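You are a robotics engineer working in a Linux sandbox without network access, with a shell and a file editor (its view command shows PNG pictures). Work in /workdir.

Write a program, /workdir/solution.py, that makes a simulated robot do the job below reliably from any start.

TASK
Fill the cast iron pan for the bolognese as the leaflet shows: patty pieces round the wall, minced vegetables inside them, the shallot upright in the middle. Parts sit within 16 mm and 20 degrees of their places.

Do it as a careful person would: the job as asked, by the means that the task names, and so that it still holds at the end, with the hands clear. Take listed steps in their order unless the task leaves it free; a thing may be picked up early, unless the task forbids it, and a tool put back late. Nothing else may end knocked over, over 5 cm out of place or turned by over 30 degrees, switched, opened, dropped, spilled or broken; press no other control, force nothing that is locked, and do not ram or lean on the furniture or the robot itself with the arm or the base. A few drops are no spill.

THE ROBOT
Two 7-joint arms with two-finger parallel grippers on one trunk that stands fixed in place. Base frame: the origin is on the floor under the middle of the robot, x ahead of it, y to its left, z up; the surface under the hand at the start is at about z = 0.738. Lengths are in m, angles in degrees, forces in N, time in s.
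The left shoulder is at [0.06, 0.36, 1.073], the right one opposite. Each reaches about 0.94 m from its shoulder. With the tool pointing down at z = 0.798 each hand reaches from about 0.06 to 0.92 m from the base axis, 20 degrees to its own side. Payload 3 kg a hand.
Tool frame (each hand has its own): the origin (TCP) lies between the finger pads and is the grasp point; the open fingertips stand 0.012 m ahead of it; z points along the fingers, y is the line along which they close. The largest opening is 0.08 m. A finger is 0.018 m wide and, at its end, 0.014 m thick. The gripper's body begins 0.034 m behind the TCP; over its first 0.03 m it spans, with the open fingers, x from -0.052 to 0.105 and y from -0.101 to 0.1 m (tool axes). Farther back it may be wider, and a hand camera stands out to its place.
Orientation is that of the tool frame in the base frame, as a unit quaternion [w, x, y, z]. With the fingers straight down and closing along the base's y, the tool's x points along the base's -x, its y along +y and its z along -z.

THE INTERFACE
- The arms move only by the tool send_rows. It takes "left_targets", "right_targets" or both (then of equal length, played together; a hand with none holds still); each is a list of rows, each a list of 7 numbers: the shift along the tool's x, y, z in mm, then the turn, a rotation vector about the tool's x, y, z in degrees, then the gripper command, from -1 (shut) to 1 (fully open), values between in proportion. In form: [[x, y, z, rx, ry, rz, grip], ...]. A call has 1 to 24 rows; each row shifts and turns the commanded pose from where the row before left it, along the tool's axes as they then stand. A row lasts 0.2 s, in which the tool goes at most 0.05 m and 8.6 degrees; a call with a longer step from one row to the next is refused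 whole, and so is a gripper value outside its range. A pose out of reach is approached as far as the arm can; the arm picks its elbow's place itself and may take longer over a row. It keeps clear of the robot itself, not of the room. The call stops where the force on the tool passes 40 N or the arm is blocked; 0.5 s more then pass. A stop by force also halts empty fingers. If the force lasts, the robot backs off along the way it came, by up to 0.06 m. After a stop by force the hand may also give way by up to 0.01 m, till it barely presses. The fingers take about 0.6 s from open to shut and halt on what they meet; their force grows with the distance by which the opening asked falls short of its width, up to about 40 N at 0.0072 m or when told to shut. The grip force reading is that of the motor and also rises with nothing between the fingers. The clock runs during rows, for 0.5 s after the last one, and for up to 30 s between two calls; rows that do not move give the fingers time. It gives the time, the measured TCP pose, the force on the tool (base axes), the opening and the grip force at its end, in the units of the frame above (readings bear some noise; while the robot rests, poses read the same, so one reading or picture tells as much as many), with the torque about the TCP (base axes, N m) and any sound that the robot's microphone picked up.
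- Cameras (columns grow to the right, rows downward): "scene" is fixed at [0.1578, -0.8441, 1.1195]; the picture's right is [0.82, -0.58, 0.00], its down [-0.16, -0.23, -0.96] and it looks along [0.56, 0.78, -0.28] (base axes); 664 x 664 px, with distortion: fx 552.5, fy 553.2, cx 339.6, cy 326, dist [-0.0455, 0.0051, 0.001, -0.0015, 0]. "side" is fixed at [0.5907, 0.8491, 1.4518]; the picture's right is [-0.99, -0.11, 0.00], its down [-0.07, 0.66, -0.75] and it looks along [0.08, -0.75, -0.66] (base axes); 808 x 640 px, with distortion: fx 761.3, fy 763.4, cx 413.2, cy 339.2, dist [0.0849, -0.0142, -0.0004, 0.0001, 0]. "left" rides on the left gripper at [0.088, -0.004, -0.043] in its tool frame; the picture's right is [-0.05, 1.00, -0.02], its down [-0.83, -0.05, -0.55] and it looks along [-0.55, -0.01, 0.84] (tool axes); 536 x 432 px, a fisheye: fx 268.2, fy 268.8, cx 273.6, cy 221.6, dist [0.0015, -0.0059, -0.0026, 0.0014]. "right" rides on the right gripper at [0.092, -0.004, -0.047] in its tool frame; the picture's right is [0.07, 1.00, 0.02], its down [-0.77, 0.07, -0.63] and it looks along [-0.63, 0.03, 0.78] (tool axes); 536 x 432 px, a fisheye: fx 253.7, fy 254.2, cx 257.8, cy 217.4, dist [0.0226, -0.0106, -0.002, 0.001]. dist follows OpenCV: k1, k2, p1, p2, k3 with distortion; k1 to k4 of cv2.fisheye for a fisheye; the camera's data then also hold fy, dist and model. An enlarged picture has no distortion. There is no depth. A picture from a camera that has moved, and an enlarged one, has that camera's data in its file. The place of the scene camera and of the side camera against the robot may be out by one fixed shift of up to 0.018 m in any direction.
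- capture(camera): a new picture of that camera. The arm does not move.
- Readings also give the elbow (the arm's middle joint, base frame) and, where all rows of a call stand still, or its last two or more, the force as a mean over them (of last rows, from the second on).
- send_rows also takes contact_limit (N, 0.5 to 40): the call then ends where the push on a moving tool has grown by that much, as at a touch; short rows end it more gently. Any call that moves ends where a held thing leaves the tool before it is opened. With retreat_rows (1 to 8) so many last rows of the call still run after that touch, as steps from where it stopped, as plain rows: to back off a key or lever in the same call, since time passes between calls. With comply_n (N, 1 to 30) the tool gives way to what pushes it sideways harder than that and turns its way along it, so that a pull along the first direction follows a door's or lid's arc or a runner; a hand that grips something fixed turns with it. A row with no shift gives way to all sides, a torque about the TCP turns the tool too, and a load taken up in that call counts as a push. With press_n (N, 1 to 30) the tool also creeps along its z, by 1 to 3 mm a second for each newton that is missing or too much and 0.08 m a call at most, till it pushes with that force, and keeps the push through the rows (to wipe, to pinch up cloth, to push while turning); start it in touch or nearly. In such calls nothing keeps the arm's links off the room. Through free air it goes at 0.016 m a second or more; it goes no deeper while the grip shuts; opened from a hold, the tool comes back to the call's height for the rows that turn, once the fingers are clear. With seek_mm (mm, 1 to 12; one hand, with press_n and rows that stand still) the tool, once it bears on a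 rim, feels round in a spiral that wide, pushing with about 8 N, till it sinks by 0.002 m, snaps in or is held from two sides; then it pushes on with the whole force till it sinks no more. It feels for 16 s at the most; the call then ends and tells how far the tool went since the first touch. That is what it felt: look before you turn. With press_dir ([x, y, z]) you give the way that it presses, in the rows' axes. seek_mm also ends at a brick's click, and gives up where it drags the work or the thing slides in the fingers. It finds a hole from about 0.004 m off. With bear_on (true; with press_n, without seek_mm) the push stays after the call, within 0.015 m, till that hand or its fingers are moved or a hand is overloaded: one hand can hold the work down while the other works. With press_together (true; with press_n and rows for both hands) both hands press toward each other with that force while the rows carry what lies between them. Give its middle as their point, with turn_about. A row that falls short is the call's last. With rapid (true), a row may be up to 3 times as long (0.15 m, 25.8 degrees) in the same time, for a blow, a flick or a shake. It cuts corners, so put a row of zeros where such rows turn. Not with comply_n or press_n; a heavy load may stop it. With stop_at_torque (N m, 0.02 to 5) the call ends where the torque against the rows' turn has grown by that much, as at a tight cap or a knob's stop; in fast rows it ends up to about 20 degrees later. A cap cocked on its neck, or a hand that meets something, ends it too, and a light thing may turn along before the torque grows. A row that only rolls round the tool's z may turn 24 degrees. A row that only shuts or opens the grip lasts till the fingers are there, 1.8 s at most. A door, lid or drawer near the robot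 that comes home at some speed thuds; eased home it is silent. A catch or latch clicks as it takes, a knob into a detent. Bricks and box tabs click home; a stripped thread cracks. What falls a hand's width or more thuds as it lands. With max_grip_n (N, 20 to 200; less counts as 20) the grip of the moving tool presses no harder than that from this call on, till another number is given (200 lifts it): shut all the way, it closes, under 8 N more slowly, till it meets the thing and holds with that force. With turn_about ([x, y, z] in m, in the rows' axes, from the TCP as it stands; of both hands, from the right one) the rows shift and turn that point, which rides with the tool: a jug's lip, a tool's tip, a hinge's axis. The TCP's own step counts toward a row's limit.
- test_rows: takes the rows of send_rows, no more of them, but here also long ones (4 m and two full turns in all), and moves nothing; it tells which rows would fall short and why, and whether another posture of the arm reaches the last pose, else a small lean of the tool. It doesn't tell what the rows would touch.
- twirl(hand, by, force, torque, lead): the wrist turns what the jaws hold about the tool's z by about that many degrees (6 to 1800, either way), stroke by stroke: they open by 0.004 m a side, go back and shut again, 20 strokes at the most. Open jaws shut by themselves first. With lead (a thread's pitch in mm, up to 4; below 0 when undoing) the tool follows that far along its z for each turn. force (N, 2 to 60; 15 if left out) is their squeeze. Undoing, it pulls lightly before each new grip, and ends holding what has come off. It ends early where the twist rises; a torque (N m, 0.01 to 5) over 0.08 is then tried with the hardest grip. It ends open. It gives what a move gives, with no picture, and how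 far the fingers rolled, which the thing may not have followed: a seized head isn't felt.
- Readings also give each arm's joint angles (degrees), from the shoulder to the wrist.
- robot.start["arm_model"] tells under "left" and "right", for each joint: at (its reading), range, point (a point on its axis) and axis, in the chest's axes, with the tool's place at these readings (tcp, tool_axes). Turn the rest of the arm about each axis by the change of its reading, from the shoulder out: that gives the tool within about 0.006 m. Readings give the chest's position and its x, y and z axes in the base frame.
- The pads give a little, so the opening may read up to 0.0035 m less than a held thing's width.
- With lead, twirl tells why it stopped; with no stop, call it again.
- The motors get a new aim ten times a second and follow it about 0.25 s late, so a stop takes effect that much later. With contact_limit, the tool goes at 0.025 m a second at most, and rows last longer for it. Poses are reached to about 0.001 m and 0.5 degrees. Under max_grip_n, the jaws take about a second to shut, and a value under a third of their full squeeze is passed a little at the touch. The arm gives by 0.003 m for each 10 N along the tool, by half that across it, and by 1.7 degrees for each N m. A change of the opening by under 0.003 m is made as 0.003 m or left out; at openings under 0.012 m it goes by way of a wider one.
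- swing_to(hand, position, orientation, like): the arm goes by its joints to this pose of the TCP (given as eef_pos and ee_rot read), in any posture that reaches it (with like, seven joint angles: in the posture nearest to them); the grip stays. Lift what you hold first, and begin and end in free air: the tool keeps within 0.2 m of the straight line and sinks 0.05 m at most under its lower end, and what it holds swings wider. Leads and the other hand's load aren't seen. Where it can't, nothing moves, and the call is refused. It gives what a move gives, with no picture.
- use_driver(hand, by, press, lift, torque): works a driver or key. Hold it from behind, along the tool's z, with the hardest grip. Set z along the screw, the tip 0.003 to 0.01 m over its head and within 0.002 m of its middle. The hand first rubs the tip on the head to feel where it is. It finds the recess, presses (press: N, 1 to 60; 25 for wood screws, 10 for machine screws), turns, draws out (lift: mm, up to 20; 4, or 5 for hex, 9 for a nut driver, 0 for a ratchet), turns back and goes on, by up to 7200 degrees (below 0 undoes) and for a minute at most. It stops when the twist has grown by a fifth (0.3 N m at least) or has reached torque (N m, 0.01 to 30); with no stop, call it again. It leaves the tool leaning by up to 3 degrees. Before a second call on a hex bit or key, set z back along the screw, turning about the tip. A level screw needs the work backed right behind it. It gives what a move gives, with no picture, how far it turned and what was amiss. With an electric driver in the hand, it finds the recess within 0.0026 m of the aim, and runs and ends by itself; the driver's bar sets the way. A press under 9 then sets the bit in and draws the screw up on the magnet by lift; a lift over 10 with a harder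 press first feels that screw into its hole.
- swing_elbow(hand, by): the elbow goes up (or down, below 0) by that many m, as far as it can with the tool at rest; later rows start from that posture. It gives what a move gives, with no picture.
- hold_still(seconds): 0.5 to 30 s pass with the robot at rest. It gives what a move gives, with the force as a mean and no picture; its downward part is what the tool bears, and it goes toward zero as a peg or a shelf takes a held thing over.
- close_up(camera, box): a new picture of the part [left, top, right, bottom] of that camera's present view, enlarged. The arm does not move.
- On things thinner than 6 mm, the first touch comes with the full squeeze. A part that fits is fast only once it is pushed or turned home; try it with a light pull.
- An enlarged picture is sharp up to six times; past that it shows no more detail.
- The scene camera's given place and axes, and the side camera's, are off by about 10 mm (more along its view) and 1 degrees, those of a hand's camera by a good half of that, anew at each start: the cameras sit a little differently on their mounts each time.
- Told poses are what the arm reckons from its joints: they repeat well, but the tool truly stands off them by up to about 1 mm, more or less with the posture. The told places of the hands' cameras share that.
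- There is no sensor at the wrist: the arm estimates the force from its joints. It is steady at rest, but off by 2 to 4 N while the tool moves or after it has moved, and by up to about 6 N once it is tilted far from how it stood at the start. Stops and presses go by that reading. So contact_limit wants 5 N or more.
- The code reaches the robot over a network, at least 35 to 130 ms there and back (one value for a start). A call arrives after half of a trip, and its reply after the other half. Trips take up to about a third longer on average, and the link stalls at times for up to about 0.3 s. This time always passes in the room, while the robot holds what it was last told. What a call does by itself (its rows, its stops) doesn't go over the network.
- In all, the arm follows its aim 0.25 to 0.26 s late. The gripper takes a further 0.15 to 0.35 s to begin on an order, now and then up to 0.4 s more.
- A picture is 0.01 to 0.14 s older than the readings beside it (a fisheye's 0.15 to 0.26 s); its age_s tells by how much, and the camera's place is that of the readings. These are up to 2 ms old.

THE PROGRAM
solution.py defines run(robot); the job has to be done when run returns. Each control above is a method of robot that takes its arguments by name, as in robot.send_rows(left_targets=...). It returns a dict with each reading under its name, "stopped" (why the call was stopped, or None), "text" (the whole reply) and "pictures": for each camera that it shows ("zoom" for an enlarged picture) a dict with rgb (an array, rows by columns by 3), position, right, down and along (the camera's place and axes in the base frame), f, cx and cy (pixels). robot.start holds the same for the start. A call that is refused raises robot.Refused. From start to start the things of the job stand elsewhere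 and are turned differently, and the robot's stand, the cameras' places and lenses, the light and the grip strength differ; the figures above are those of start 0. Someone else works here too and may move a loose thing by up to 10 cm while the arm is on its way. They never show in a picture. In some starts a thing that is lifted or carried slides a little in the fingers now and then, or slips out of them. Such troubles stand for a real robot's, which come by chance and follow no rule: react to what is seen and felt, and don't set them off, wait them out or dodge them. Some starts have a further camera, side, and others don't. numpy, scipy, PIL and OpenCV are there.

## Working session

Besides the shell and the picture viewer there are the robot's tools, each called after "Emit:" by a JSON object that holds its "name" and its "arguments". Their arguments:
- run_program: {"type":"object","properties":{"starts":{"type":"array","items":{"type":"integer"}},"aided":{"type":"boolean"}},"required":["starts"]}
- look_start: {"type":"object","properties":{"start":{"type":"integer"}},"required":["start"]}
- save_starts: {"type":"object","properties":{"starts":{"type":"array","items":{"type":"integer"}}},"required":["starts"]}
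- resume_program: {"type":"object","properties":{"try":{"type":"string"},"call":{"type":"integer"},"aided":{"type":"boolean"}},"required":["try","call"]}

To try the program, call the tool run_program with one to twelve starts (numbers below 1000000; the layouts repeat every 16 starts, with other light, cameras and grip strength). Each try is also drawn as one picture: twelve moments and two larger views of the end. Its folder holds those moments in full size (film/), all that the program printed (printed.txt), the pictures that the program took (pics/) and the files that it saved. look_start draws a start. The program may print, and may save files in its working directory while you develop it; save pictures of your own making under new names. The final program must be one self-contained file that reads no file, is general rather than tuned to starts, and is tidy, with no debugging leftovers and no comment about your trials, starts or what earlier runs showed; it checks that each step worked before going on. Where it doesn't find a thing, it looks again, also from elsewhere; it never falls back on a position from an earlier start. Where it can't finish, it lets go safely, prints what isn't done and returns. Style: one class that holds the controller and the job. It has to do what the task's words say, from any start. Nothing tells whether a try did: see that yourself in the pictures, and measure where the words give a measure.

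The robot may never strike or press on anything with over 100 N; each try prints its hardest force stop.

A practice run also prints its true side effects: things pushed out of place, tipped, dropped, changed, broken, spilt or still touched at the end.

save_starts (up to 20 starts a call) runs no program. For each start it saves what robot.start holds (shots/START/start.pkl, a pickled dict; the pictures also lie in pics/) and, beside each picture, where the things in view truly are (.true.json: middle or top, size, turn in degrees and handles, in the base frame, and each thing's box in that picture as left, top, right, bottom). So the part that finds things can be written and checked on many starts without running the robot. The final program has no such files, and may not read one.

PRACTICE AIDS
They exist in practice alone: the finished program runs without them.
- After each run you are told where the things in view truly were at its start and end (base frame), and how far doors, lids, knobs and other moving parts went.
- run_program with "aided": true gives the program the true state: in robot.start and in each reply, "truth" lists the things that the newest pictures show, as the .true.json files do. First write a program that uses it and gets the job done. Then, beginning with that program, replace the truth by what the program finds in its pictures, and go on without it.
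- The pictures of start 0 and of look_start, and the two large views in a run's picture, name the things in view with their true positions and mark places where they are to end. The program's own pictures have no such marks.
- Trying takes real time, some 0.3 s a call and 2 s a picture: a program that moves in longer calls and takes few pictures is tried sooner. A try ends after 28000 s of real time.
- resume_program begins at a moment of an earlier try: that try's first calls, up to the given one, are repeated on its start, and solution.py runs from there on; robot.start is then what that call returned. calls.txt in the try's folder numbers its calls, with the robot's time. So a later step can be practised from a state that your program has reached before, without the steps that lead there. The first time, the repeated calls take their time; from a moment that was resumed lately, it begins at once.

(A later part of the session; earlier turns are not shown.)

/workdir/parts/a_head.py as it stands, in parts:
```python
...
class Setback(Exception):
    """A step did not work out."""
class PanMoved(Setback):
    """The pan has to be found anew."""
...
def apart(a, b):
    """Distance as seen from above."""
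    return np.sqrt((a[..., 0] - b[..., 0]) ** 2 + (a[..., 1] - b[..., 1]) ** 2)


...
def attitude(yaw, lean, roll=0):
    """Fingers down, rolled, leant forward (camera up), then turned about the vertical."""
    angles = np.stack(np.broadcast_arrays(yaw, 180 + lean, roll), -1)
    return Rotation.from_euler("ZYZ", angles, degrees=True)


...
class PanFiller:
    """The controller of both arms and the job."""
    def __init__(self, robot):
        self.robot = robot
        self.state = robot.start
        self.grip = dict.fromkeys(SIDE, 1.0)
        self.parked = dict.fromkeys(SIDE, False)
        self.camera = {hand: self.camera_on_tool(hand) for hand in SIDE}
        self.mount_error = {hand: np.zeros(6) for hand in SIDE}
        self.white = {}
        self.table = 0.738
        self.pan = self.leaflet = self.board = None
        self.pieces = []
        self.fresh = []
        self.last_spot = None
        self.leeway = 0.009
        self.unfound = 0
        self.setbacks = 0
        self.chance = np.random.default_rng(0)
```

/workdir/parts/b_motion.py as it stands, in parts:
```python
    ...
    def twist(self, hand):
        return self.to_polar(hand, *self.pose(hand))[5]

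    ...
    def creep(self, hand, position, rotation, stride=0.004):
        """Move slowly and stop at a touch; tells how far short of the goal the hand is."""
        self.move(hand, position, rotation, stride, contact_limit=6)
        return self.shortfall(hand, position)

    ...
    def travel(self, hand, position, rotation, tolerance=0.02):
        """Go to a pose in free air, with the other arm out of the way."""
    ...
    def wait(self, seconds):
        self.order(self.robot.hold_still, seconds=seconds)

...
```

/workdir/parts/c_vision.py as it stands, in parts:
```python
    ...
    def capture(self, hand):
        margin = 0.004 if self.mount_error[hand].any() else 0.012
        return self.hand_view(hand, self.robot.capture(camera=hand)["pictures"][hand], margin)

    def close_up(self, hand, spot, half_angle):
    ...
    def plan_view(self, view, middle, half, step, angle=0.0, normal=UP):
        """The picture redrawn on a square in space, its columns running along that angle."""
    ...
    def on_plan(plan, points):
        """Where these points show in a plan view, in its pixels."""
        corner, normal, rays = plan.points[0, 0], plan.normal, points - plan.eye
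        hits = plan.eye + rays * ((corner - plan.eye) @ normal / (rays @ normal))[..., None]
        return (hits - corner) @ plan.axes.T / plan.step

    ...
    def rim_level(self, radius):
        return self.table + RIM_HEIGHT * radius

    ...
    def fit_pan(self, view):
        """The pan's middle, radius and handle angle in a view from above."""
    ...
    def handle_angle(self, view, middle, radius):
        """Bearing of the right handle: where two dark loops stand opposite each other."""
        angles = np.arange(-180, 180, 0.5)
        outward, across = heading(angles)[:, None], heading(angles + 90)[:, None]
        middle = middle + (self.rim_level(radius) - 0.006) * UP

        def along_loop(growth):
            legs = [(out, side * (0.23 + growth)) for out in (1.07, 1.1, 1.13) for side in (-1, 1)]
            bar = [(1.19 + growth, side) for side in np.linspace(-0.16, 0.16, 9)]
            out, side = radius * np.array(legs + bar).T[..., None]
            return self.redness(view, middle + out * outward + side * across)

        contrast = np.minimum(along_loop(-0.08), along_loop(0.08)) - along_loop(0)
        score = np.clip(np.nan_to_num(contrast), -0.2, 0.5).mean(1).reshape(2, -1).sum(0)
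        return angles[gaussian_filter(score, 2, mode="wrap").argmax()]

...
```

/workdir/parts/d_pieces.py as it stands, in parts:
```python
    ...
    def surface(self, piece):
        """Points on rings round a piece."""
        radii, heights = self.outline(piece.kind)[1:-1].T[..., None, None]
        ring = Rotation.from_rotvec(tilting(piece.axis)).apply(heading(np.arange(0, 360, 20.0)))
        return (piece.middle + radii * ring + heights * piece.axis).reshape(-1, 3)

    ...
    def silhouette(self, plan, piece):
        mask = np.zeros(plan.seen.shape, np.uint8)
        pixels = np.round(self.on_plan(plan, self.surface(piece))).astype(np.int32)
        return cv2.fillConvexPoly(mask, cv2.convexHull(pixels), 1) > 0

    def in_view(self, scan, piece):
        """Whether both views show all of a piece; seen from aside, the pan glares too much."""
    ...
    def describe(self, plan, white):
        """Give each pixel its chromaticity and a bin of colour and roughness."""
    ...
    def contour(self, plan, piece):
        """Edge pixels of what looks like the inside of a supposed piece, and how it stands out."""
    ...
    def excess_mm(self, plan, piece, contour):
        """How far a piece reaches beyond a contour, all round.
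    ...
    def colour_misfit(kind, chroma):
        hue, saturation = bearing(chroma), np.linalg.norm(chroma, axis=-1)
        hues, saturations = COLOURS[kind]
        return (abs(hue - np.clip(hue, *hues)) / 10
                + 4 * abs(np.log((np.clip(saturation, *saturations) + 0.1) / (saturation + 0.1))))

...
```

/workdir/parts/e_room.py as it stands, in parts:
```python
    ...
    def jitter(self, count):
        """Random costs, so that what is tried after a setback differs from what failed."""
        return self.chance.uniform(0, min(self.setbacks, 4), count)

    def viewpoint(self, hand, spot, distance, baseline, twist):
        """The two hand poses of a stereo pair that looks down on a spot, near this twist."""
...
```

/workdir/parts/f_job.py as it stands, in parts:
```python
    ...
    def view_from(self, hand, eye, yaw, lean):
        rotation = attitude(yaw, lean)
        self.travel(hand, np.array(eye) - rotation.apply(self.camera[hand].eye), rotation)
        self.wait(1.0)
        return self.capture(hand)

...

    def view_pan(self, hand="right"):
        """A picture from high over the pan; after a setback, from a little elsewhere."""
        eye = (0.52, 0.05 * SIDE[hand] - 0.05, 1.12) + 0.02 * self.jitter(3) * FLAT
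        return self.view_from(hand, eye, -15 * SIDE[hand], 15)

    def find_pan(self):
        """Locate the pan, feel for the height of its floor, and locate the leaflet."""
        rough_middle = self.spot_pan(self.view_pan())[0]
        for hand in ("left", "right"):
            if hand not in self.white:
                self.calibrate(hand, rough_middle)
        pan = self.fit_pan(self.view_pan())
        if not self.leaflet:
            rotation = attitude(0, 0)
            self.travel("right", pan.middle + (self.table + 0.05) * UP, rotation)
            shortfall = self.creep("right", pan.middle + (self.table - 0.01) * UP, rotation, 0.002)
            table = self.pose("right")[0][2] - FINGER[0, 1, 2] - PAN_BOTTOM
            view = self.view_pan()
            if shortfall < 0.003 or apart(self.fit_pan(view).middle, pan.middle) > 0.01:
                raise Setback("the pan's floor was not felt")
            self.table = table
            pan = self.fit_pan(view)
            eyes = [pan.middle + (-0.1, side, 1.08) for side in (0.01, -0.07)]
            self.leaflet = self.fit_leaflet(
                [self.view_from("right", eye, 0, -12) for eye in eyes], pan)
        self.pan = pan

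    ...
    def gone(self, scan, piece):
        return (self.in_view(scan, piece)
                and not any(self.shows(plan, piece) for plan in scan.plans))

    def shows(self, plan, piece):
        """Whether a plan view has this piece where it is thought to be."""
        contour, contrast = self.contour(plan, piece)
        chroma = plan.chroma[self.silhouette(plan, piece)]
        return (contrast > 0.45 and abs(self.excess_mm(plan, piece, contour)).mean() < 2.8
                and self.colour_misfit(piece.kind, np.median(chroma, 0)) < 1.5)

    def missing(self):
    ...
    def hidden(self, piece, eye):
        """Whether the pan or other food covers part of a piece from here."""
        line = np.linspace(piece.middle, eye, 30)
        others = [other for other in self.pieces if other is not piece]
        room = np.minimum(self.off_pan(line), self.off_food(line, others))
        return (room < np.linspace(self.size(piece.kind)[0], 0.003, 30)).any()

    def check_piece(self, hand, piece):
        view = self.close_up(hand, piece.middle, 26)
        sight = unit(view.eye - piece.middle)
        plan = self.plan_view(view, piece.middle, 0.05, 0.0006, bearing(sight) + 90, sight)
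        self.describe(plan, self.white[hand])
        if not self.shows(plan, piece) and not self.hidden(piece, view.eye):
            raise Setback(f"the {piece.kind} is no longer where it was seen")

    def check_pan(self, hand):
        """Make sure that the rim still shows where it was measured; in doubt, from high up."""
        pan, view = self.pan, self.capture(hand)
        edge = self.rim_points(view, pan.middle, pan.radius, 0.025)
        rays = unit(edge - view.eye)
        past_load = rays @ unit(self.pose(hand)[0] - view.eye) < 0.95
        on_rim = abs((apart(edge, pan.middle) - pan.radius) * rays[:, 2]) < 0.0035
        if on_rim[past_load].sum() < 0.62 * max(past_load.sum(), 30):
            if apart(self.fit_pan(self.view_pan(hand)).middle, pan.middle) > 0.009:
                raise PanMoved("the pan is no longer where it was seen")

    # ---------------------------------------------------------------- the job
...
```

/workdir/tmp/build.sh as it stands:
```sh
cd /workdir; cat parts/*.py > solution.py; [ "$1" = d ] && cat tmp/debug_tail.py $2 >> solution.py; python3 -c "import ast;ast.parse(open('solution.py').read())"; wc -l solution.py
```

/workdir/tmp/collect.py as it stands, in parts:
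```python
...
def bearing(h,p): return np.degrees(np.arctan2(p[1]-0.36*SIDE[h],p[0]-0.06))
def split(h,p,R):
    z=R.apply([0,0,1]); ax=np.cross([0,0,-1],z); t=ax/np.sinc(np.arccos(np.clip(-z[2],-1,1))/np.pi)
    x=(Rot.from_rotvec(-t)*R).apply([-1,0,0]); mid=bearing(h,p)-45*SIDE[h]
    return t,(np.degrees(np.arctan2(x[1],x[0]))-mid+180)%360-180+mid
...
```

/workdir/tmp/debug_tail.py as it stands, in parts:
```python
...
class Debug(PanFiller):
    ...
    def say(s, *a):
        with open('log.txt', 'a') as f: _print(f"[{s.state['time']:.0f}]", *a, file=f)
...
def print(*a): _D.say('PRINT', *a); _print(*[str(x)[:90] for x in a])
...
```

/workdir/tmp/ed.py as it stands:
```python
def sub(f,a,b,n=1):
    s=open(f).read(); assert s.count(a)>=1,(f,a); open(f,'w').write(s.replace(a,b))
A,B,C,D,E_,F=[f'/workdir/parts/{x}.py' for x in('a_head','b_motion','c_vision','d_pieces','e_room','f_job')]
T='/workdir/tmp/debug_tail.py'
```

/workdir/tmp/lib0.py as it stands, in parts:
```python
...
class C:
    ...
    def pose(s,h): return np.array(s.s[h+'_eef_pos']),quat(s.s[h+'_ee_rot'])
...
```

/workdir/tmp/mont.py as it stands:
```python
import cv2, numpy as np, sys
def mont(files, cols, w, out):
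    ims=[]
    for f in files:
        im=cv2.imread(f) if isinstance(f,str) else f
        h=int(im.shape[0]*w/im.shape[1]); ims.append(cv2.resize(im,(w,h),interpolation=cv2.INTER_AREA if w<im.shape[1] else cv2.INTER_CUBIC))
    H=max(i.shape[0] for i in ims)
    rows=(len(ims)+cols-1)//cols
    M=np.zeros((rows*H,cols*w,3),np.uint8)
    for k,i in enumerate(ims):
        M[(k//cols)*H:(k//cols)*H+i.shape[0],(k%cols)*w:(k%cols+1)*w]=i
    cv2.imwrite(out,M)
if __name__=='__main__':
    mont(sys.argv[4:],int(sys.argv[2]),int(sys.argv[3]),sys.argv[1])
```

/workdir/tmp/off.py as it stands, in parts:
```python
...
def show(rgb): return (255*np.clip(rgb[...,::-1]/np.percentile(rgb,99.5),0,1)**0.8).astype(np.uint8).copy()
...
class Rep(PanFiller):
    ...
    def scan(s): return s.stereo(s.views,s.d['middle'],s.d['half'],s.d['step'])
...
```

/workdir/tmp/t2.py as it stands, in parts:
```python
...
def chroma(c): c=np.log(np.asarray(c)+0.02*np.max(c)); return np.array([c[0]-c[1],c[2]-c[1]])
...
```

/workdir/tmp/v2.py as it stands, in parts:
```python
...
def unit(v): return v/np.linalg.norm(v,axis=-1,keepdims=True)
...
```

```bash
cd /workdir/tmp; export OMP_NUM_THREADS=1 OPENBLAS_NUM_THREADS=1; cat > t60.py <<'E'
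from off import *
rows=[]
for f in sorted(sum([glob.glob(f'/workdir/runs/{p}_*/d*_piece.pkl') for p in sys.argv[1:]],[])):
    try: o=Rep(f)
    except Exception as e: continue
    v,p=o.view,o.piece; sight=unit(v.eye-p.middle)
    pl=o.plan_view(v,p.middle,0.05,0.0006,bearing(sight)+90,sight); o.describe(pl,o.white[o.hand])
    c,k=o.contour(pl,p); ex=abs(o.excess_mm(pl,p,c)).mean() if c is not None else 9
    cm=o.colour_misfit(p.kind,np.median(pl.chroma[o.silhouette(pl,p)],0))
    im=show(pl.rgb)
    if c is not None: cv2.polylines(im,[c.astype(np.int32)],True,(0,255,0),1)
    cv2.polylines(im,[cv2.convexHull(o.on_plan(pl,o.surface(p)).astype(np.int32))],True,(255,0,0),1)
    im=cv2.resize(im,(240,240)); cv2.putText(im,f'{f.split("/")[-2][9:]}:{f.split("/")[-1][1:4]} {k:.2f} {ex:.1f} {cm:.1f}',(2,14),0,0.5,(0,0,255),1)
    rows.append((p.kind,k,ex,cm,im))
for kind in COLOURS:
    a=np.array([r[1:4] for r in rows if r[0]==kind]); print(kind,len(a),'contrast',np.percentile(a[:,0],[0,5,50]),'excess',np.percentile(a[:,1],[50,90,95,100]),'col',np.percentile(a[:,2],[50,95,100]))
rows.sort(key=lambda r:-max(0.45/max(r[1],.01),r[2]/2.8,r[3]/1.5))
mont([r[4] for r in rows[:24]],6,240,'a.png')
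E
python3 t60.py 02[3-8]
```

```text
patty 340 contrast [0.02 0.76 0.98] excess [0.88 1.32 1.69 5.8 ] col [ 0.    0.   10.22]
shallot 27 contrast [0.24 0.96 0.99] excess [0.56 1.01 1.15 4.47] col [0.   0.61 6.07]
carrot 63 contrast [0.16 0.98 0.99] excess [0.58 0.98 1.11 4.3 ] col [0.   0.03 4.61]
celery 63 contrast [0.02 0.92 0.99] excess [0.48 0.82 1.68 4.82] col [ 0.    0.   10.79]
onion 58 contrast [0.26 0.74 0.89] excess [0.93 1.46 1.82 3.23] col [0.   0.39 4.56]
```

View /workdir/tmp/a.png

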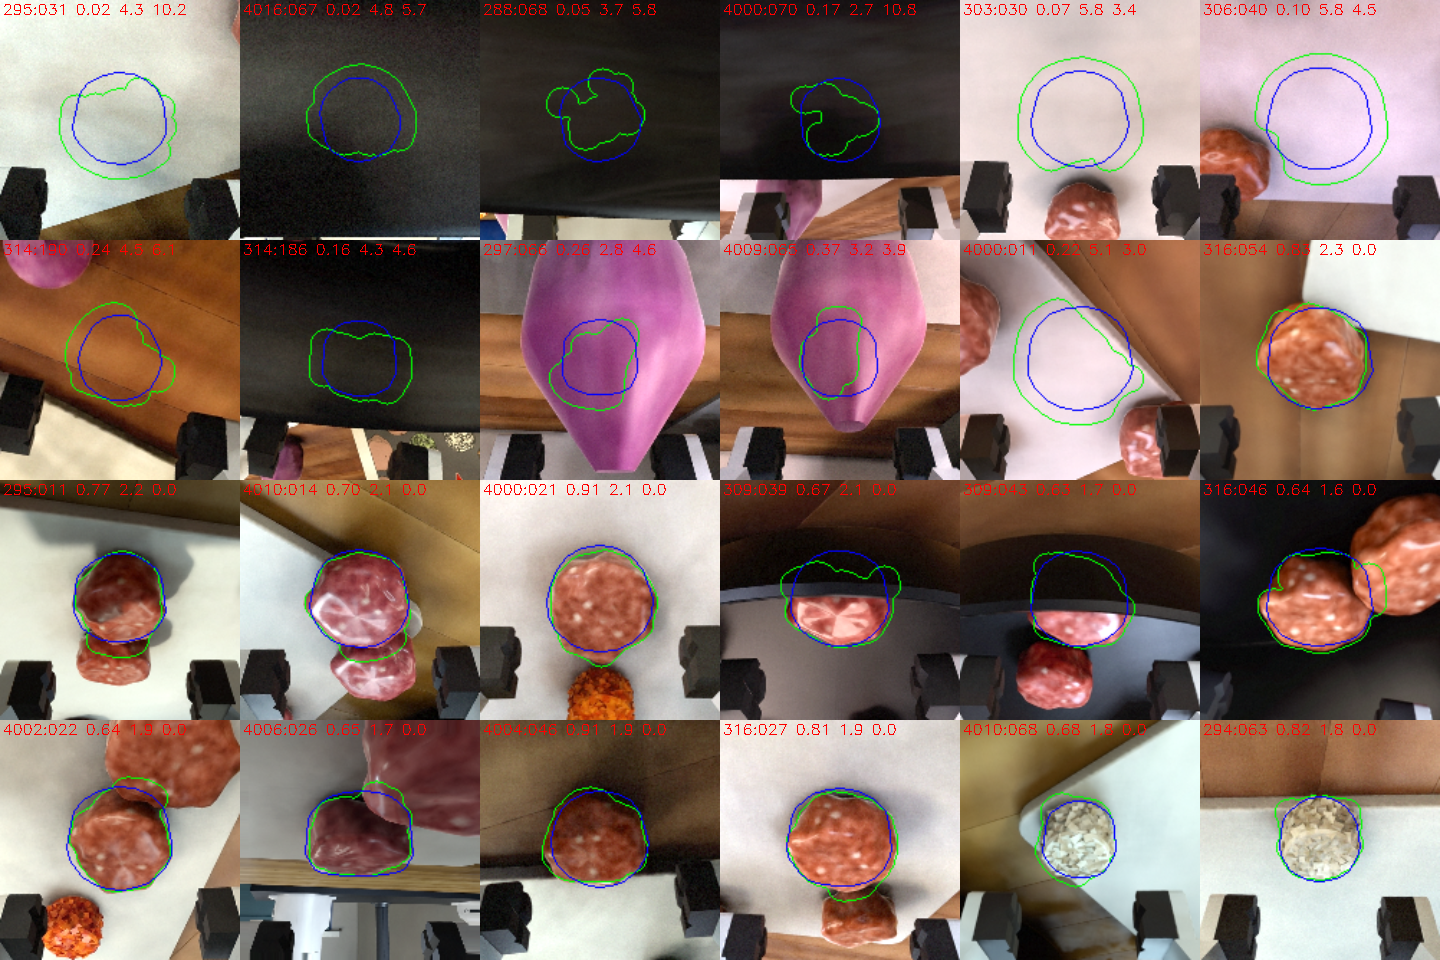

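```bash
cd /workdir; wc -l runs/034_start7021/calls.txt; ls runs/034_start7021 runs/034_start7021/*/ | head -40; cat > solution.py <<'E'
def run(robot):
    print(robot.start['time'])
E
```

```text
83 runs/034_start7021/calls.txt
runs/034_start7021:
calls.txt
film
film.png
printed.txt
solution.py

runs/034_start7021/film/:
00_0s.png
01_13s.png
02_23s.png
03_34s.png
04_44s.png
05_55s.png
06_66s.png
07_82s.png
08_102s.png
09_121s.png
10_138s.png
11_147s.png
```

Emit:
{"name": "resume_program", "arguments": {"try": "030_start7010", "call": 780}}

```text
start 7010: the program ran to its end; ended at 1161 s after 0 calls; force stops 0; side effects: none; picture: runs/036_start7010/film.png
truly, at the start (base frame, m): cast iron pan middle [0.642, -0.071, 0.762], turned -97.0 degrees; patty piece middle [0.563, -0.398, 0.753], turned 102.0 degrees; patty piece middle [0.555, 0.332, 0.753], turned 130.0 degrees; patty piece middle [0.657, -0.368, 0.753], turned -13.0 degrees; patty piece middle [0.495, 0.253, 0.753], turned -152.0 degrees; patty piece middle [0.495, -0.397, 0.753], turned 127.0 degrees; patty piece middle [0.49, 0.305, 0.753], turned 52.0 degrees; patty piece middle [0.712, -0.516, 0.753], turned 31.0 degrees; patty piece middle [0.629, 0.147, 0.753], turned -44.0 degrees; patty piece middle [0.715, -0.471, 0.753], turned 92.0 degrees; patty piece middle [0.544, 0.231, 0.753], turned 117.0 degrees; minced carrot portion middle [0.719, -0.405, 0.752], turned -18.0 degrees; minced celery portion middle [0.565, -0.492, 0.752], turned 58.0 degrees; minced onion portion middle [0.761, 0.342, 0.752], turned 65.0 degrees; minced carrot portion middle [0.612, -0.431, 0.752], turned -17.0 degrees; minced celery portion middle [0.699, 0.352, 0.752], turned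 -9.0 degrees
truly, at the end (base frame, m): cast iron pan middle [0.642, -0.071, 0.762], turned -97.0 degrees; patty piece middle [0.741, -0.05, 0.749], turned -100.0 degrees; patty piece middle [0.655, 0.031, 0.749], turned 79.0 degrees; patty piece middle [0.692, -0.164, 0.749], turned -6.0 degrees; patty piece middle [0.59, 0.02, 0.749], turned -172.0 degrees; patty piece middle [0.573, -0.148, 0.749], turned 156.0 degrees; patty piece middle [0.715, 0.007, 0.749], turned -9.0 degrees; patty piece middle [0.732, -0.114, 0.749], turned 69.0 degrees; patty piece middle [0.548, -0.031, 0.749], turned -14.0 degrees; patty piece middle [0.63, -0.173, 0.749], turned 112.0 degrees; patty piece middle [0.542, -0.092, 0.749], turned 98.0 degrees; minced carrot portion middle [0.647, -0.027, 0.748], turned 12.0 degrees; minced celery portion middle [0.679, -0.099, 0.748], turned 136.0 degrees; minced onion portion middle [0.684, -0.057, 0.748], turned 34.0 degrees; minced carrot portion middle [0.636, -0.119, 0.748], turned 23.0 degrees; minced celery portion middle [0.606, -0.045, 0.748], turned -35.0 degrees
1160.8
```

Emit:
{"name": "resume_program", "arguments": {"try": "033_start7009", "call": 800}}

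```text
start 7009: the program ran to its end; ended at 1335 s after 0 calls; force stops 0; side effects: none; picture: runs/037_start7009/film.png
truly, at the start (base frame, m): cast iron pan middle [0.658, -0.195, 0.777], turned -94.0 degrees; patty piece middle [0.525, -0.611, 0.768], turned 64.0 degrees; patty piece middle [0.565, 0.025, 0.768], turned -136.0 degrees; patty piece middle [0.64, -0.556, 0.768], turned 100.0 degrees; patty piece middle [0.527, 0.108, 0.768], turned -143.0 degrees; patty piece middle [0.672, -0.647, 0.768], turned 25.0 degrees; patty piece middle [0.648, 0.088, 0.768], turned -171.0 degrees; patty piece middle [0.777, -0.621, 0.768], turned 51.0 degrees; patty piece middle [0.642, 0.161, 0.768], turned -108.0 degrees; patty piece middle [0.639, -0.445, 0.768], turned -126.0 degrees; patty piece middle [0.628, 0.238, 0.768], turned 72.0 degrees; minced carrot portion middle [0.821, -0.488, 0.767], turned -32.0 degrees; minced celery portion middle [0.727, 0.066, 0.767], turned 15.0 degrees; minced onion portion middle [0.808, -0.546, 0.767], turned -22.0 degrees; minced carrot portion middle [0.745, -0.543, 0.767], turned 46.0 degrees; minced celery portion middle [0.861, 0.127, 0.757], turned -175.0 degrees
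truly, at the end (base frame, m): cast iron pan middle [0.658, -0.195, 0.777], turned -94.0 degrees; patty piece middle [0.763, -0.168, 0.763], turned -37.0 degrees; patty piece middle [0.668, -0.09, 0.763], turned -135.0 degrees; patty piece middle [0.653, -0.296, 0.763], turned 120.0 degrees; patty piece middle [0.561, -0.153, 0.763], turned -162.0 degrees; patty piece middle [0.716, -0.284, 0.763], turned 56.0 degrees; patty piece middle [0.592, -0.274, 0.763], turned 129.0 degrees; patty piece middle [0.728, -0.11, 0.763], turned 91.0 degrees; patty piece middle [0.607, -0.105, 0.763], turned -131.0 degrees; patty piece middle [0.758, -0.234, 0.763], turned -26.0 degrees; patty piece middle [0.561, -0.216, 0.763], turned 31.0 degrees; minced carrot portion middle [0.663, -0.146, 0.762], turned -2.0 degrees; minced celery portion middle [0.621, -0.17, 0.762], turned -24.0 degrees; minced onion portion middle [0.702, -0.174, 0.762], turned 8.0 degrees; minced carrot portion middle [0.656, -0.242, 0.762], turned 75.0 degrees; minced celery portion middle [0.7, -0.219, 0.762], turned -175.0 degrees
1335.2
```

```bash
cd /workdir; cat > tmp/seq.py <<'E'
import sys
p=0;out=''
for l in open(f'/workdir/runs/{sys.argv[1]}/calls.txt'):
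    if not l[0].isdigit(): continue
    n,t,_,c=l.split()[:4]; t=float(t); k={'send_rows':'r','hold_still':'h','close_up':'Z','capture':'C','swing_elbow':'ELB','swing_to':'SW'}[c]
    if int(n)>=int(sys.argv[2]): out+= (k if k in 'hr' else f'C[{n}@{t:.0f}]\n' if k=='C' else f'{k}{n} ')
print(out)
E
python3 tmp/seq.py 036_start7010 450; python3 tmp/seq.py 037_start7009 680
```

```text
Z450 rhZ453 rhZ456 rhZ459 rrZ462 rrrrrhhhrrrhhhrrhhhhhrhhhhhC[490@720]
rrrrrrhZ498 rhZ501 rhZ504 rhZ507 rrZ510 rrrrrhhhrrrhhhrrhhhhhrhhhhhC[538@785]
rrrrrrhZ546 rhZ549 rhZ552 rhZ555 rrZ558 rrrrrhhhrrrhhhrrrhhhhhC[581@845]
rrrrrrhZ589 rhZ592 rrhZ596 rhZ599 rrZ602 rrrrrhhhrrrC[614@897]
rrrrrrhZ622 rhZ625 rhZ628 rhZ631 rrZ634 rrrrrhhhrrhhhhhrC[651@950]
rrrrrrhZ659 rhZ662 rhZ665 rhZ668 rrZ671 rrrhZ676 rhZ679 rrZ682 rrrhZ687 rhZ690 rrZ693 rrrhZ698 rhZ701 rrZ704 rrrhZ709 rhZ712 rrrZ716 rrrhZ721 rhZ724 rrZ727 rrrrrhhhrrrhhhrrrC[745@1108]
rrrrrrhZ753 rhZ756 rhZ759 rhZ762 rrZ765 rrrrrhhhrrrC[777@1156]
rrr
rrZ682 rrrrrhhhrrhhhhhELB698 rC[700@1117]
rrrrrrhZ708 rhZ711 rhZ714 rhZ717 rrZ720 rrrrrhhhhrrELB732 rC[734@1187]
ELB735 rhC[738@1194]
rrrrrrhZ746 rhZ749 rhZ752 rhZ755 rrZ758 rrrhZ763 rhZ766 rrZ769 rrrrrhhhhrrrC[782@1294]
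rhC[785@1301]
rrrrrrhZ793 rhZ796 rrrh
```

```bash
cd /workdir; cat > solution.py <<'E'
import cv2, numpy as np
def run(robot):
    st = robot.start
    h = min(('left', 'right'), key=lambda h: -abs(st[h + '_eef_pos'][2] - 1.0))
    print(h, st[h + '_eef_pos'], st[h + '_ee_rot'])
    a = robot.capture(camera=h)['pictures'][h]['rgb']
    b = robot.close_up(camera=h, box=[140, 40, 400, 300])['pictures']['zoom']['rgb']
    cv2.imwrite('v.png', np.hstack([a, cv2.resize(b, (a.shape[0],) * 2)])[..., ::-1])
E
```

```text
(no output)
```

Emit:
{"name": "resume_program", "arguments": {"try": "030_start7010", "call": 682}}

```text
start 7010: the program ran to its end; ended at 1003 s after 2 calls; force stops 0; side effects: none; picture: runs/038_start7010/film.png
truly, at the start (base frame, m): cast iron pan middle [0.642, -0.071, 0.762], turned -97.0 degrees; patty piece middle [0.563, -0.398, 0.753], turned 102.0 degrees; patty piece middle [0.555, 0.332, 0.753], turned 130.0 degrees; patty piece middle [0.657, -0.368, 0.753], turned -13.0 degrees; patty piece middle [0.495, 0.253, 0.753], turned -152.0 degrees; patty piece middle [0.495, -0.397, 0.753], turned 127.0 degrees; patty piece middle [0.49, 0.305, 0.753], turned 52.0 degrees; patty piece middle [0.712, -0.516, 0.753], turned 31.0 degrees; patty piece middle [0.629, 0.147, 0.753], turned -44.0 degrees; patty piece middle [0.715, -0.471, 0.753], turned 92.0 degrees; patty piece middle [0.544, 0.231, 0.753], turned 117.0 degrees; minced carrot portion middle [0.719, -0.405, 0.752], turned -18.0 degrees; minced celery portion middle [0.565, -0.492, 0.752], turned 58.0 degrees; minced onion portion middle [0.761, 0.342, 0.752], turned 65.0 degrees; minced carrot portion middle [0.612, -0.431, 0.752], turned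 -17.0 degrees; minced celery portion middle [0.699, 0.352, 0.752], turned -9.0 degrees
truly, at the end (base frame, m): cast iron pan middle [0.642, -0.071, 0.762], turned -97.0 degrees; patty piece middle [0.741, -0.05, 0.749], turned -100.0 degrees; patty piece middle [0.655, 0.031, 0.749], turned 79.0 degrees; patty piece middle [0.692, -0.164, 0.749], turned -6.0 degrees; patty piece middle [0.59, 0.02, 0.749], turned -172.0 degrees; patty piece middle [0.573, -0.148, 0.749], turned 156.0 degrees; patty piece middle [0.715, 0.007, 0.749], turned -9.0 degrees; patty piece middle [0.732, -0.114, 0.749], turned 69.0 degrees; patty piece middle [0.548, -0.031, 0.749], turned -14.0 degrees; patty piece middle [0.63, -0.173, 0.749], turned 112.0 degrees; patty piece middle [0.542, -0.092, 0.749], turned 98.0 degrees; minced carrot portion middle [0.647, -0.027, 0.748], turned 12.0 degrees; minced celery portion middle [0.679, -0.099, 0.748], turned 136.0 degrees; minced onion portion middle [0.684, -0.057, 0.748], turned 34.0 degrees; minced carrot portion middle [0.636, -0.119, 0.748], turned 23.0 degrees; minced celery portion middle [0.606, -0.045, 0.748], turned -35.0 degrees
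left [0.846, 0.2218, 0.7855] [0.212, 0.553, 0.791, -0.15]
```

Emit:
{"name": "resume_program", "arguments": {"try": "033_start7009", "call": 738}}

```text
start 7009: the program ran to its end; ended at 1194 s after 2 calls; force stops 0; side effects: portion onion is still touched; picture: runs/039_start7009/film.png
truly, at the start (base frame, m): cast iron pan middle [0.658, -0.195, 0.777], turned -94.0 degrees; patty piece middle [0.525, -0.611, 0.768], turned 64.0 degrees; patty piece middle [0.565, 0.025, 0.768], turned -136.0 degrees; patty piece middle [0.64, -0.556, 0.768], turned 100.0 degrees; patty piece middle [0.527, 0.108, 0.768], turned -143.0 degrees; patty piece middle [0.672, -0.647, 0.768], turned 25.0 degrees; patty piece middle [0.648, 0.088, 0.768], turned -171.0 degrees; patty piece middle [0.777, -0.621, 0.768], turned 51.0 degrees; patty piece middle [0.642, 0.161, 0.768], turned -108.0 degrees; patty piece middle [0.639, -0.445, 0.768], turned -126.0 degrees; patty piece middle [0.628, 0.238, 0.768], turned 72.0 degrees; minced carrot portion middle [0.821, -0.488, 0.767], turned -32.0 degrees; minced celery portion middle [0.727, 0.066, 0.767], turned 15.0 degrees; minced onion portion middle [0.808, -0.546, 0.767], turned -22.0 degrees; minced carrot portion middle [0.745, -0.543, 0.767], turned 46.0 degrees; minced celery portion middle [0.861, 0.127, 0.757], turned -175.0 degrees
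truly, at the end (base frame, m): cast iron pan middle [0.658, -0.195, 0.777], turned -94.0 degrees; patty piece middle [0.763, -0.168, 0.763], turned -37.0 degrees; patty piece middle [0.668, -0.09, 0.763], turned -135.0 degrees; patty piece middle [0.653, -0.296, 0.763], turned 120.0 degrees; patty piece middle [0.561, -0.153, 0.763], turned -162.0 degrees; patty piece middle [0.716, -0.284, 0.763], turned 56.0 degrees; patty piece middle [0.592, -0.274, 0.763], turned 129.0 degrees; patty piece middle [0.728, -0.11, 0.763], turned 91.0 degrees; patty piece middle [0.607, -0.105, 0.763], turned -131.0 degrees; patty piece middle [0.758, -0.234, 0.763], turned -26.0 degrees; patty piece middle [0.561, -0.216, 0.763], turned 31.0 degrees; minced carrot portion middle [0.663, -0.146, 0.762], turned -2.0 degrees; minced celery portion middle [0.621, -0.17, 0.762], turned -24.0 degrees; minced onion portion middle [0.702, -0.174, 0.762], turned 8.0 degrees; minced carrot portion middle [0.656, -0.242, 0.762], turned 75.0 degrees; minced celery portion middle [0.7, -0.219, 0.762], turned -175.0 degrees
left [0.5904, -0.025, 1.0574] [-0.13, 0.131, 0.983, 0.02]
```

Emit:
{"name": "resume_program", "arguments": {"try": "033_start7009", "call": 758}}

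```text
start 7009: the program ran to its end; ended at 1241 s after 2 calls; force stops 0; side effects: none; picture: runs/040_start7009/film.png
truly, at the start (base frame, m): cast iron pan middle [0.658, -0.195, 0.777], turned -94.0 degrees; patty piece middle [0.525, -0.611, 0.768], turned 64.0 degrees; patty piece middle [0.565, 0.025, 0.768], turned -136.0 degrees; patty piece middle [0.64, -0.556, 0.768], turned 100.0 degrees; patty piece middle [0.527, 0.108, 0.768], turned -143.0 degrees; patty piece middle [0.672, -0.647, 0.768], turned 25.0 degrees; patty piece middle [0.648, 0.088, 0.768], turned -171.0 degrees; patty piece middle [0.777, -0.621, 0.768], turned 51.0 degrees; patty piece middle [0.642, 0.161, 0.768], turned -108.0 degrees; patty piece middle [0.639, -0.445, 0.768], turned -126.0 degrees; patty piece middle [0.628, 0.238, 0.768], turned 72.0 degrees; minced carrot portion middle [0.821, -0.488, 0.767], turned -32.0 degrees; minced celery portion middle [0.727, 0.066, 0.767], turned 15.0 degrees; minced onion portion middle [0.808, -0.546, 0.767], turned -22.0 degrees; minced carrot portion middle [0.745, -0.543, 0.767], turned 46.0 degrees; minced celery portion middle [0.861, 0.127, 0.757], turned -175.0 degrees
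truly, at the end (base frame, m): cast iron pan middle [0.658, -0.195, 0.777], turned -94.0 degrees; patty piece middle [0.763, -0.168, 0.763], turned -37.0 degrees; patty piece middle [0.668, -0.09, 0.763], turned -135.0 degrees; patty piece middle [0.653, -0.296, 0.763], turned 120.0 degrees; patty piece middle [0.561, -0.153, 0.763], turned -162.0 degrees; patty piece middle [0.716, -0.284, 0.763], turned 56.0 degrees; patty piece middle [0.592, -0.274, 0.763], turned 129.0 degrees; patty piece middle [0.728, -0.11, 0.763], turned 91.0 degrees; patty piece middle [0.607, -0.105, 0.763], turned -131.0 degrees; patty piece middle [0.758, -0.234, 0.763], turned -26.0 degrees; patty piece middle [0.561, -0.216, 0.763], turned 31.0 degrees; minced carrot portion middle [0.663, -0.146, 0.762], turned -2.0 degrees; minced celery portion middle [0.621, -0.17, 0.762], turned -24.0 degrees; minced onion portion middle [0.702, -0.174, 0.762], turned 8.0 degrees; minced carrot portion middle [0.656, -0.242, 0.762], turned 75.0 degrees; minced celery portion middle [0.7, -0.219, 0.762], turned -175.0 degrees
left [0.8622, 0.0538, 0.8016] [0.259, 0.598, 0.753, -0.096]
```

```bash
cd /workdir; python3 - <<'E'
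import cv2,glob,numpy as np
ims=[cv2.imread(f) for f in sorted(glob.glob('runs/0[34]*/v.png'))]
cv2.imwrite('tmp/a.png',np.vstack([cv2.resize(i,(980,432)) for i in ims]))
E
```

```text
(no output)
```

View /workdir/tmp/a.png

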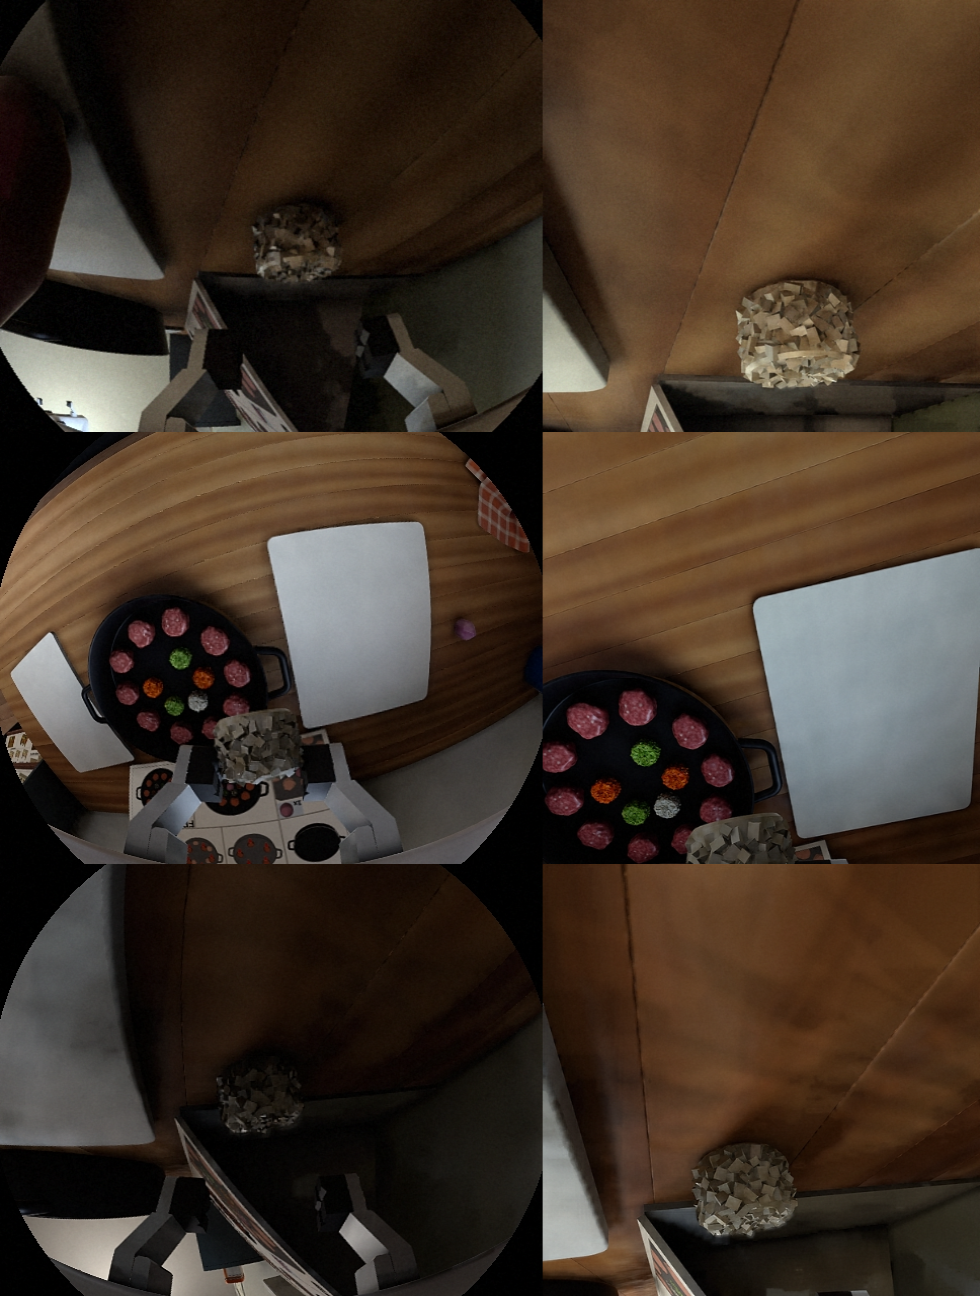

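```bash
cd /workdir/tmp; python3 - <<'E'
from ed import *
sub(F,'''    def view_pan(self, hand="right"):
        """A picture from high over the pan; after a setback, from a little elsewhere."""
        eye = (0.52, 0.05 * SIDE[hand] - 0.05, 1.12) + 0.02 * self.jitter(3) * FLAT
        return self.view_from(hand, eye, -15 * SIDE[hand], 15)
''','''    def view_pan(self):
        """A picture from high over the table; after a setback, from a little elsewhere."""
        return self.view_from("right", (0.52, -0.1, 1.12) + 0.02 * self.jitter(3) * FLAT, 15, 15)

    def feel_floor(self, spot):
        """The height at which the fingertips touch twice running."""
        rotation, below = attitude(0, 0), spot + (self.table - 0.01) * UP
        self.travel("right", below + 0.06 * UP, rotation)
        heights = [np.inf]
        while len(heights) < 5 and self.creep("right", below, rotation, 0.001) > 0.003:
            heights.append(self.pose("right")[0][2] - FINGER[0, 1, 2])
            if heights[-2] - heights[-1] < 0.001:
                return heights[-1]
        raise Setback("the pan's floor was not felt")
''')
sub(F,'''            rotation = attitude(0, 0)
            self.travel("right", pan.middle + (self.table + 0.05) * UP, rotation)
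            shortfall = self.creep("right", pan.middle + (self.table - 0.01) * UP, rotation, 0.002)
            table = self.pose("right")[0][2] - FINGER[0, 1, 2] - PAN_BOTTOM
            view = self.view_pan()
            if shortfall < 0.003 or apart(self.fit_pan(view).middle, pan.middle) > 0.01:
                raise Setback("the pan's floor was not felt")
            self.table = table
''','''            floor = self.feel_floor(pan.middle)
            view = self.view_pan()
            if apart(self.fit_pan(view).middle, pan.middle) > 0.01:
                raise Setback("the pan has moved while its floor was felt")
            self.table = floor - PAN_BOTTOM
''')
sub(F,'''        return (self.in_view(scan, piece)
                and not any(self.shows(plan, piece) for plan in scan.plans))

    def shows(self, plan, piece):
        """Whether a plan view has this piece where it is thought to be."""
        contour, contrast = self.contour(plan, piece)
        chroma = plan.chroma[self.silhouette(plan, piece)]
        return (contrast > 0.45 and abs(self.excess_mm(plan, piece, contour)).mean() < 2.8
                and self.colour_misfit(piece.kind, np.median(chroma, 0)) < 1.5)
''','''        return self.in_view(scan, piece) and not any(
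            self.shows_shape(plan, piece) and self.shows_colour(plan, piece) for plan in scan.plans)

    def shows_shape(self, plan, piece):
        """Whether a plan view has this piece's outline where it is thought to be."""
        contour, contrast = self.contour(plan, piece)
        return contrast > 0.45 and abs(self.excess_mm(plan, piece, contour)).mean() < 2.8

    def shows_colour(self, plan, piece):
        chroma = np.median(plan.chroma[self.silhouette(plan, piece)], 0)
        return self.colour_misfit(piece.kind, chroma) < 1.5
''')
sub(F,'''    def check_piece(self, hand, piece):
''','''    def check_piece(self, hand, piece):
        """Make sure that a piece is still there, unless it was twice missed and refound here."""
''')
sub(F,'''        if not self.shows(plan, piece) and not self.hidden(piece, view.eye):
''','''        false_alarms = sum(apart(piece.middle, spot) < 0.004 for spot in self.missed_at)
        if not (self.shows_shape(plan, piece) or self.hidden(piece, view.eye) or false_alarms > 1):
            self.missed_at.append(piece.middle)
''')
sub(A,'''        self.fresh = []
''','''        self.fresh = []
        self.missed_at = []
''')
sub(F,'''    def check_pan(self, hand):
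        """Make sure that the rim still shows where it was measured; in doubt, from high up."""
''','''    def shows_rim(self, hand):
        """Whether a hand sees most of the rim where it was measured."""
''')
sub(F,'''        if on_rim[past_load].sum() < 0.62 * max(past_load.sum(), 30):
            if apart(self.fit_pan(self.view_pan(hand)).middle, pan.middle) > 0.009:
                raise PanMoved("the pan is no longer where it was seen")
''','''        return on_rim[past_load].sum() > 0.62 * max(past_load.sum(), 30)

    def check_pan(self, hand):
        """Make sure that the pan has not moved; in doubt, from high over it."""
        if not self.shows_rim(hand):
            spot = self.pan.middle + self.rim_level(self.pan.radius) * UP
            self.travel(hand, *self.viewpoint(hand, spot, FAR, 0, self.twist(hand))[0])
            self.wait(1.0)
            if apart(self.fit_pan(self.capture(hand)).middle, spot) > 0.009:
                raise PanMoved("the pan is no longer where it was seen")
''')
open('/workdir/tmp/force_tail.py','w').write('''

def _rim(s, hand):
    s.say('RIM', PanFiller.shows_rim(s, hand)); return False
Debug.shows_rim = _rim
''')
E
grep -n "\.shows(" ../parts/*.py; sh build.sh; awk 'length>100' ../solution.py; sh build.sh d /workdir/tmp/force_tail.py; cd /workdir; rm -rf runs/01[0-4]_* runs/01[7-9]_* runs/02[0-2]_*/d*.pkl; df -h /workdir | tail -1
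```

```text
1442 solution.py
1516 solution.py
/dev/vda        252G  5.5G   76G   7% /
```

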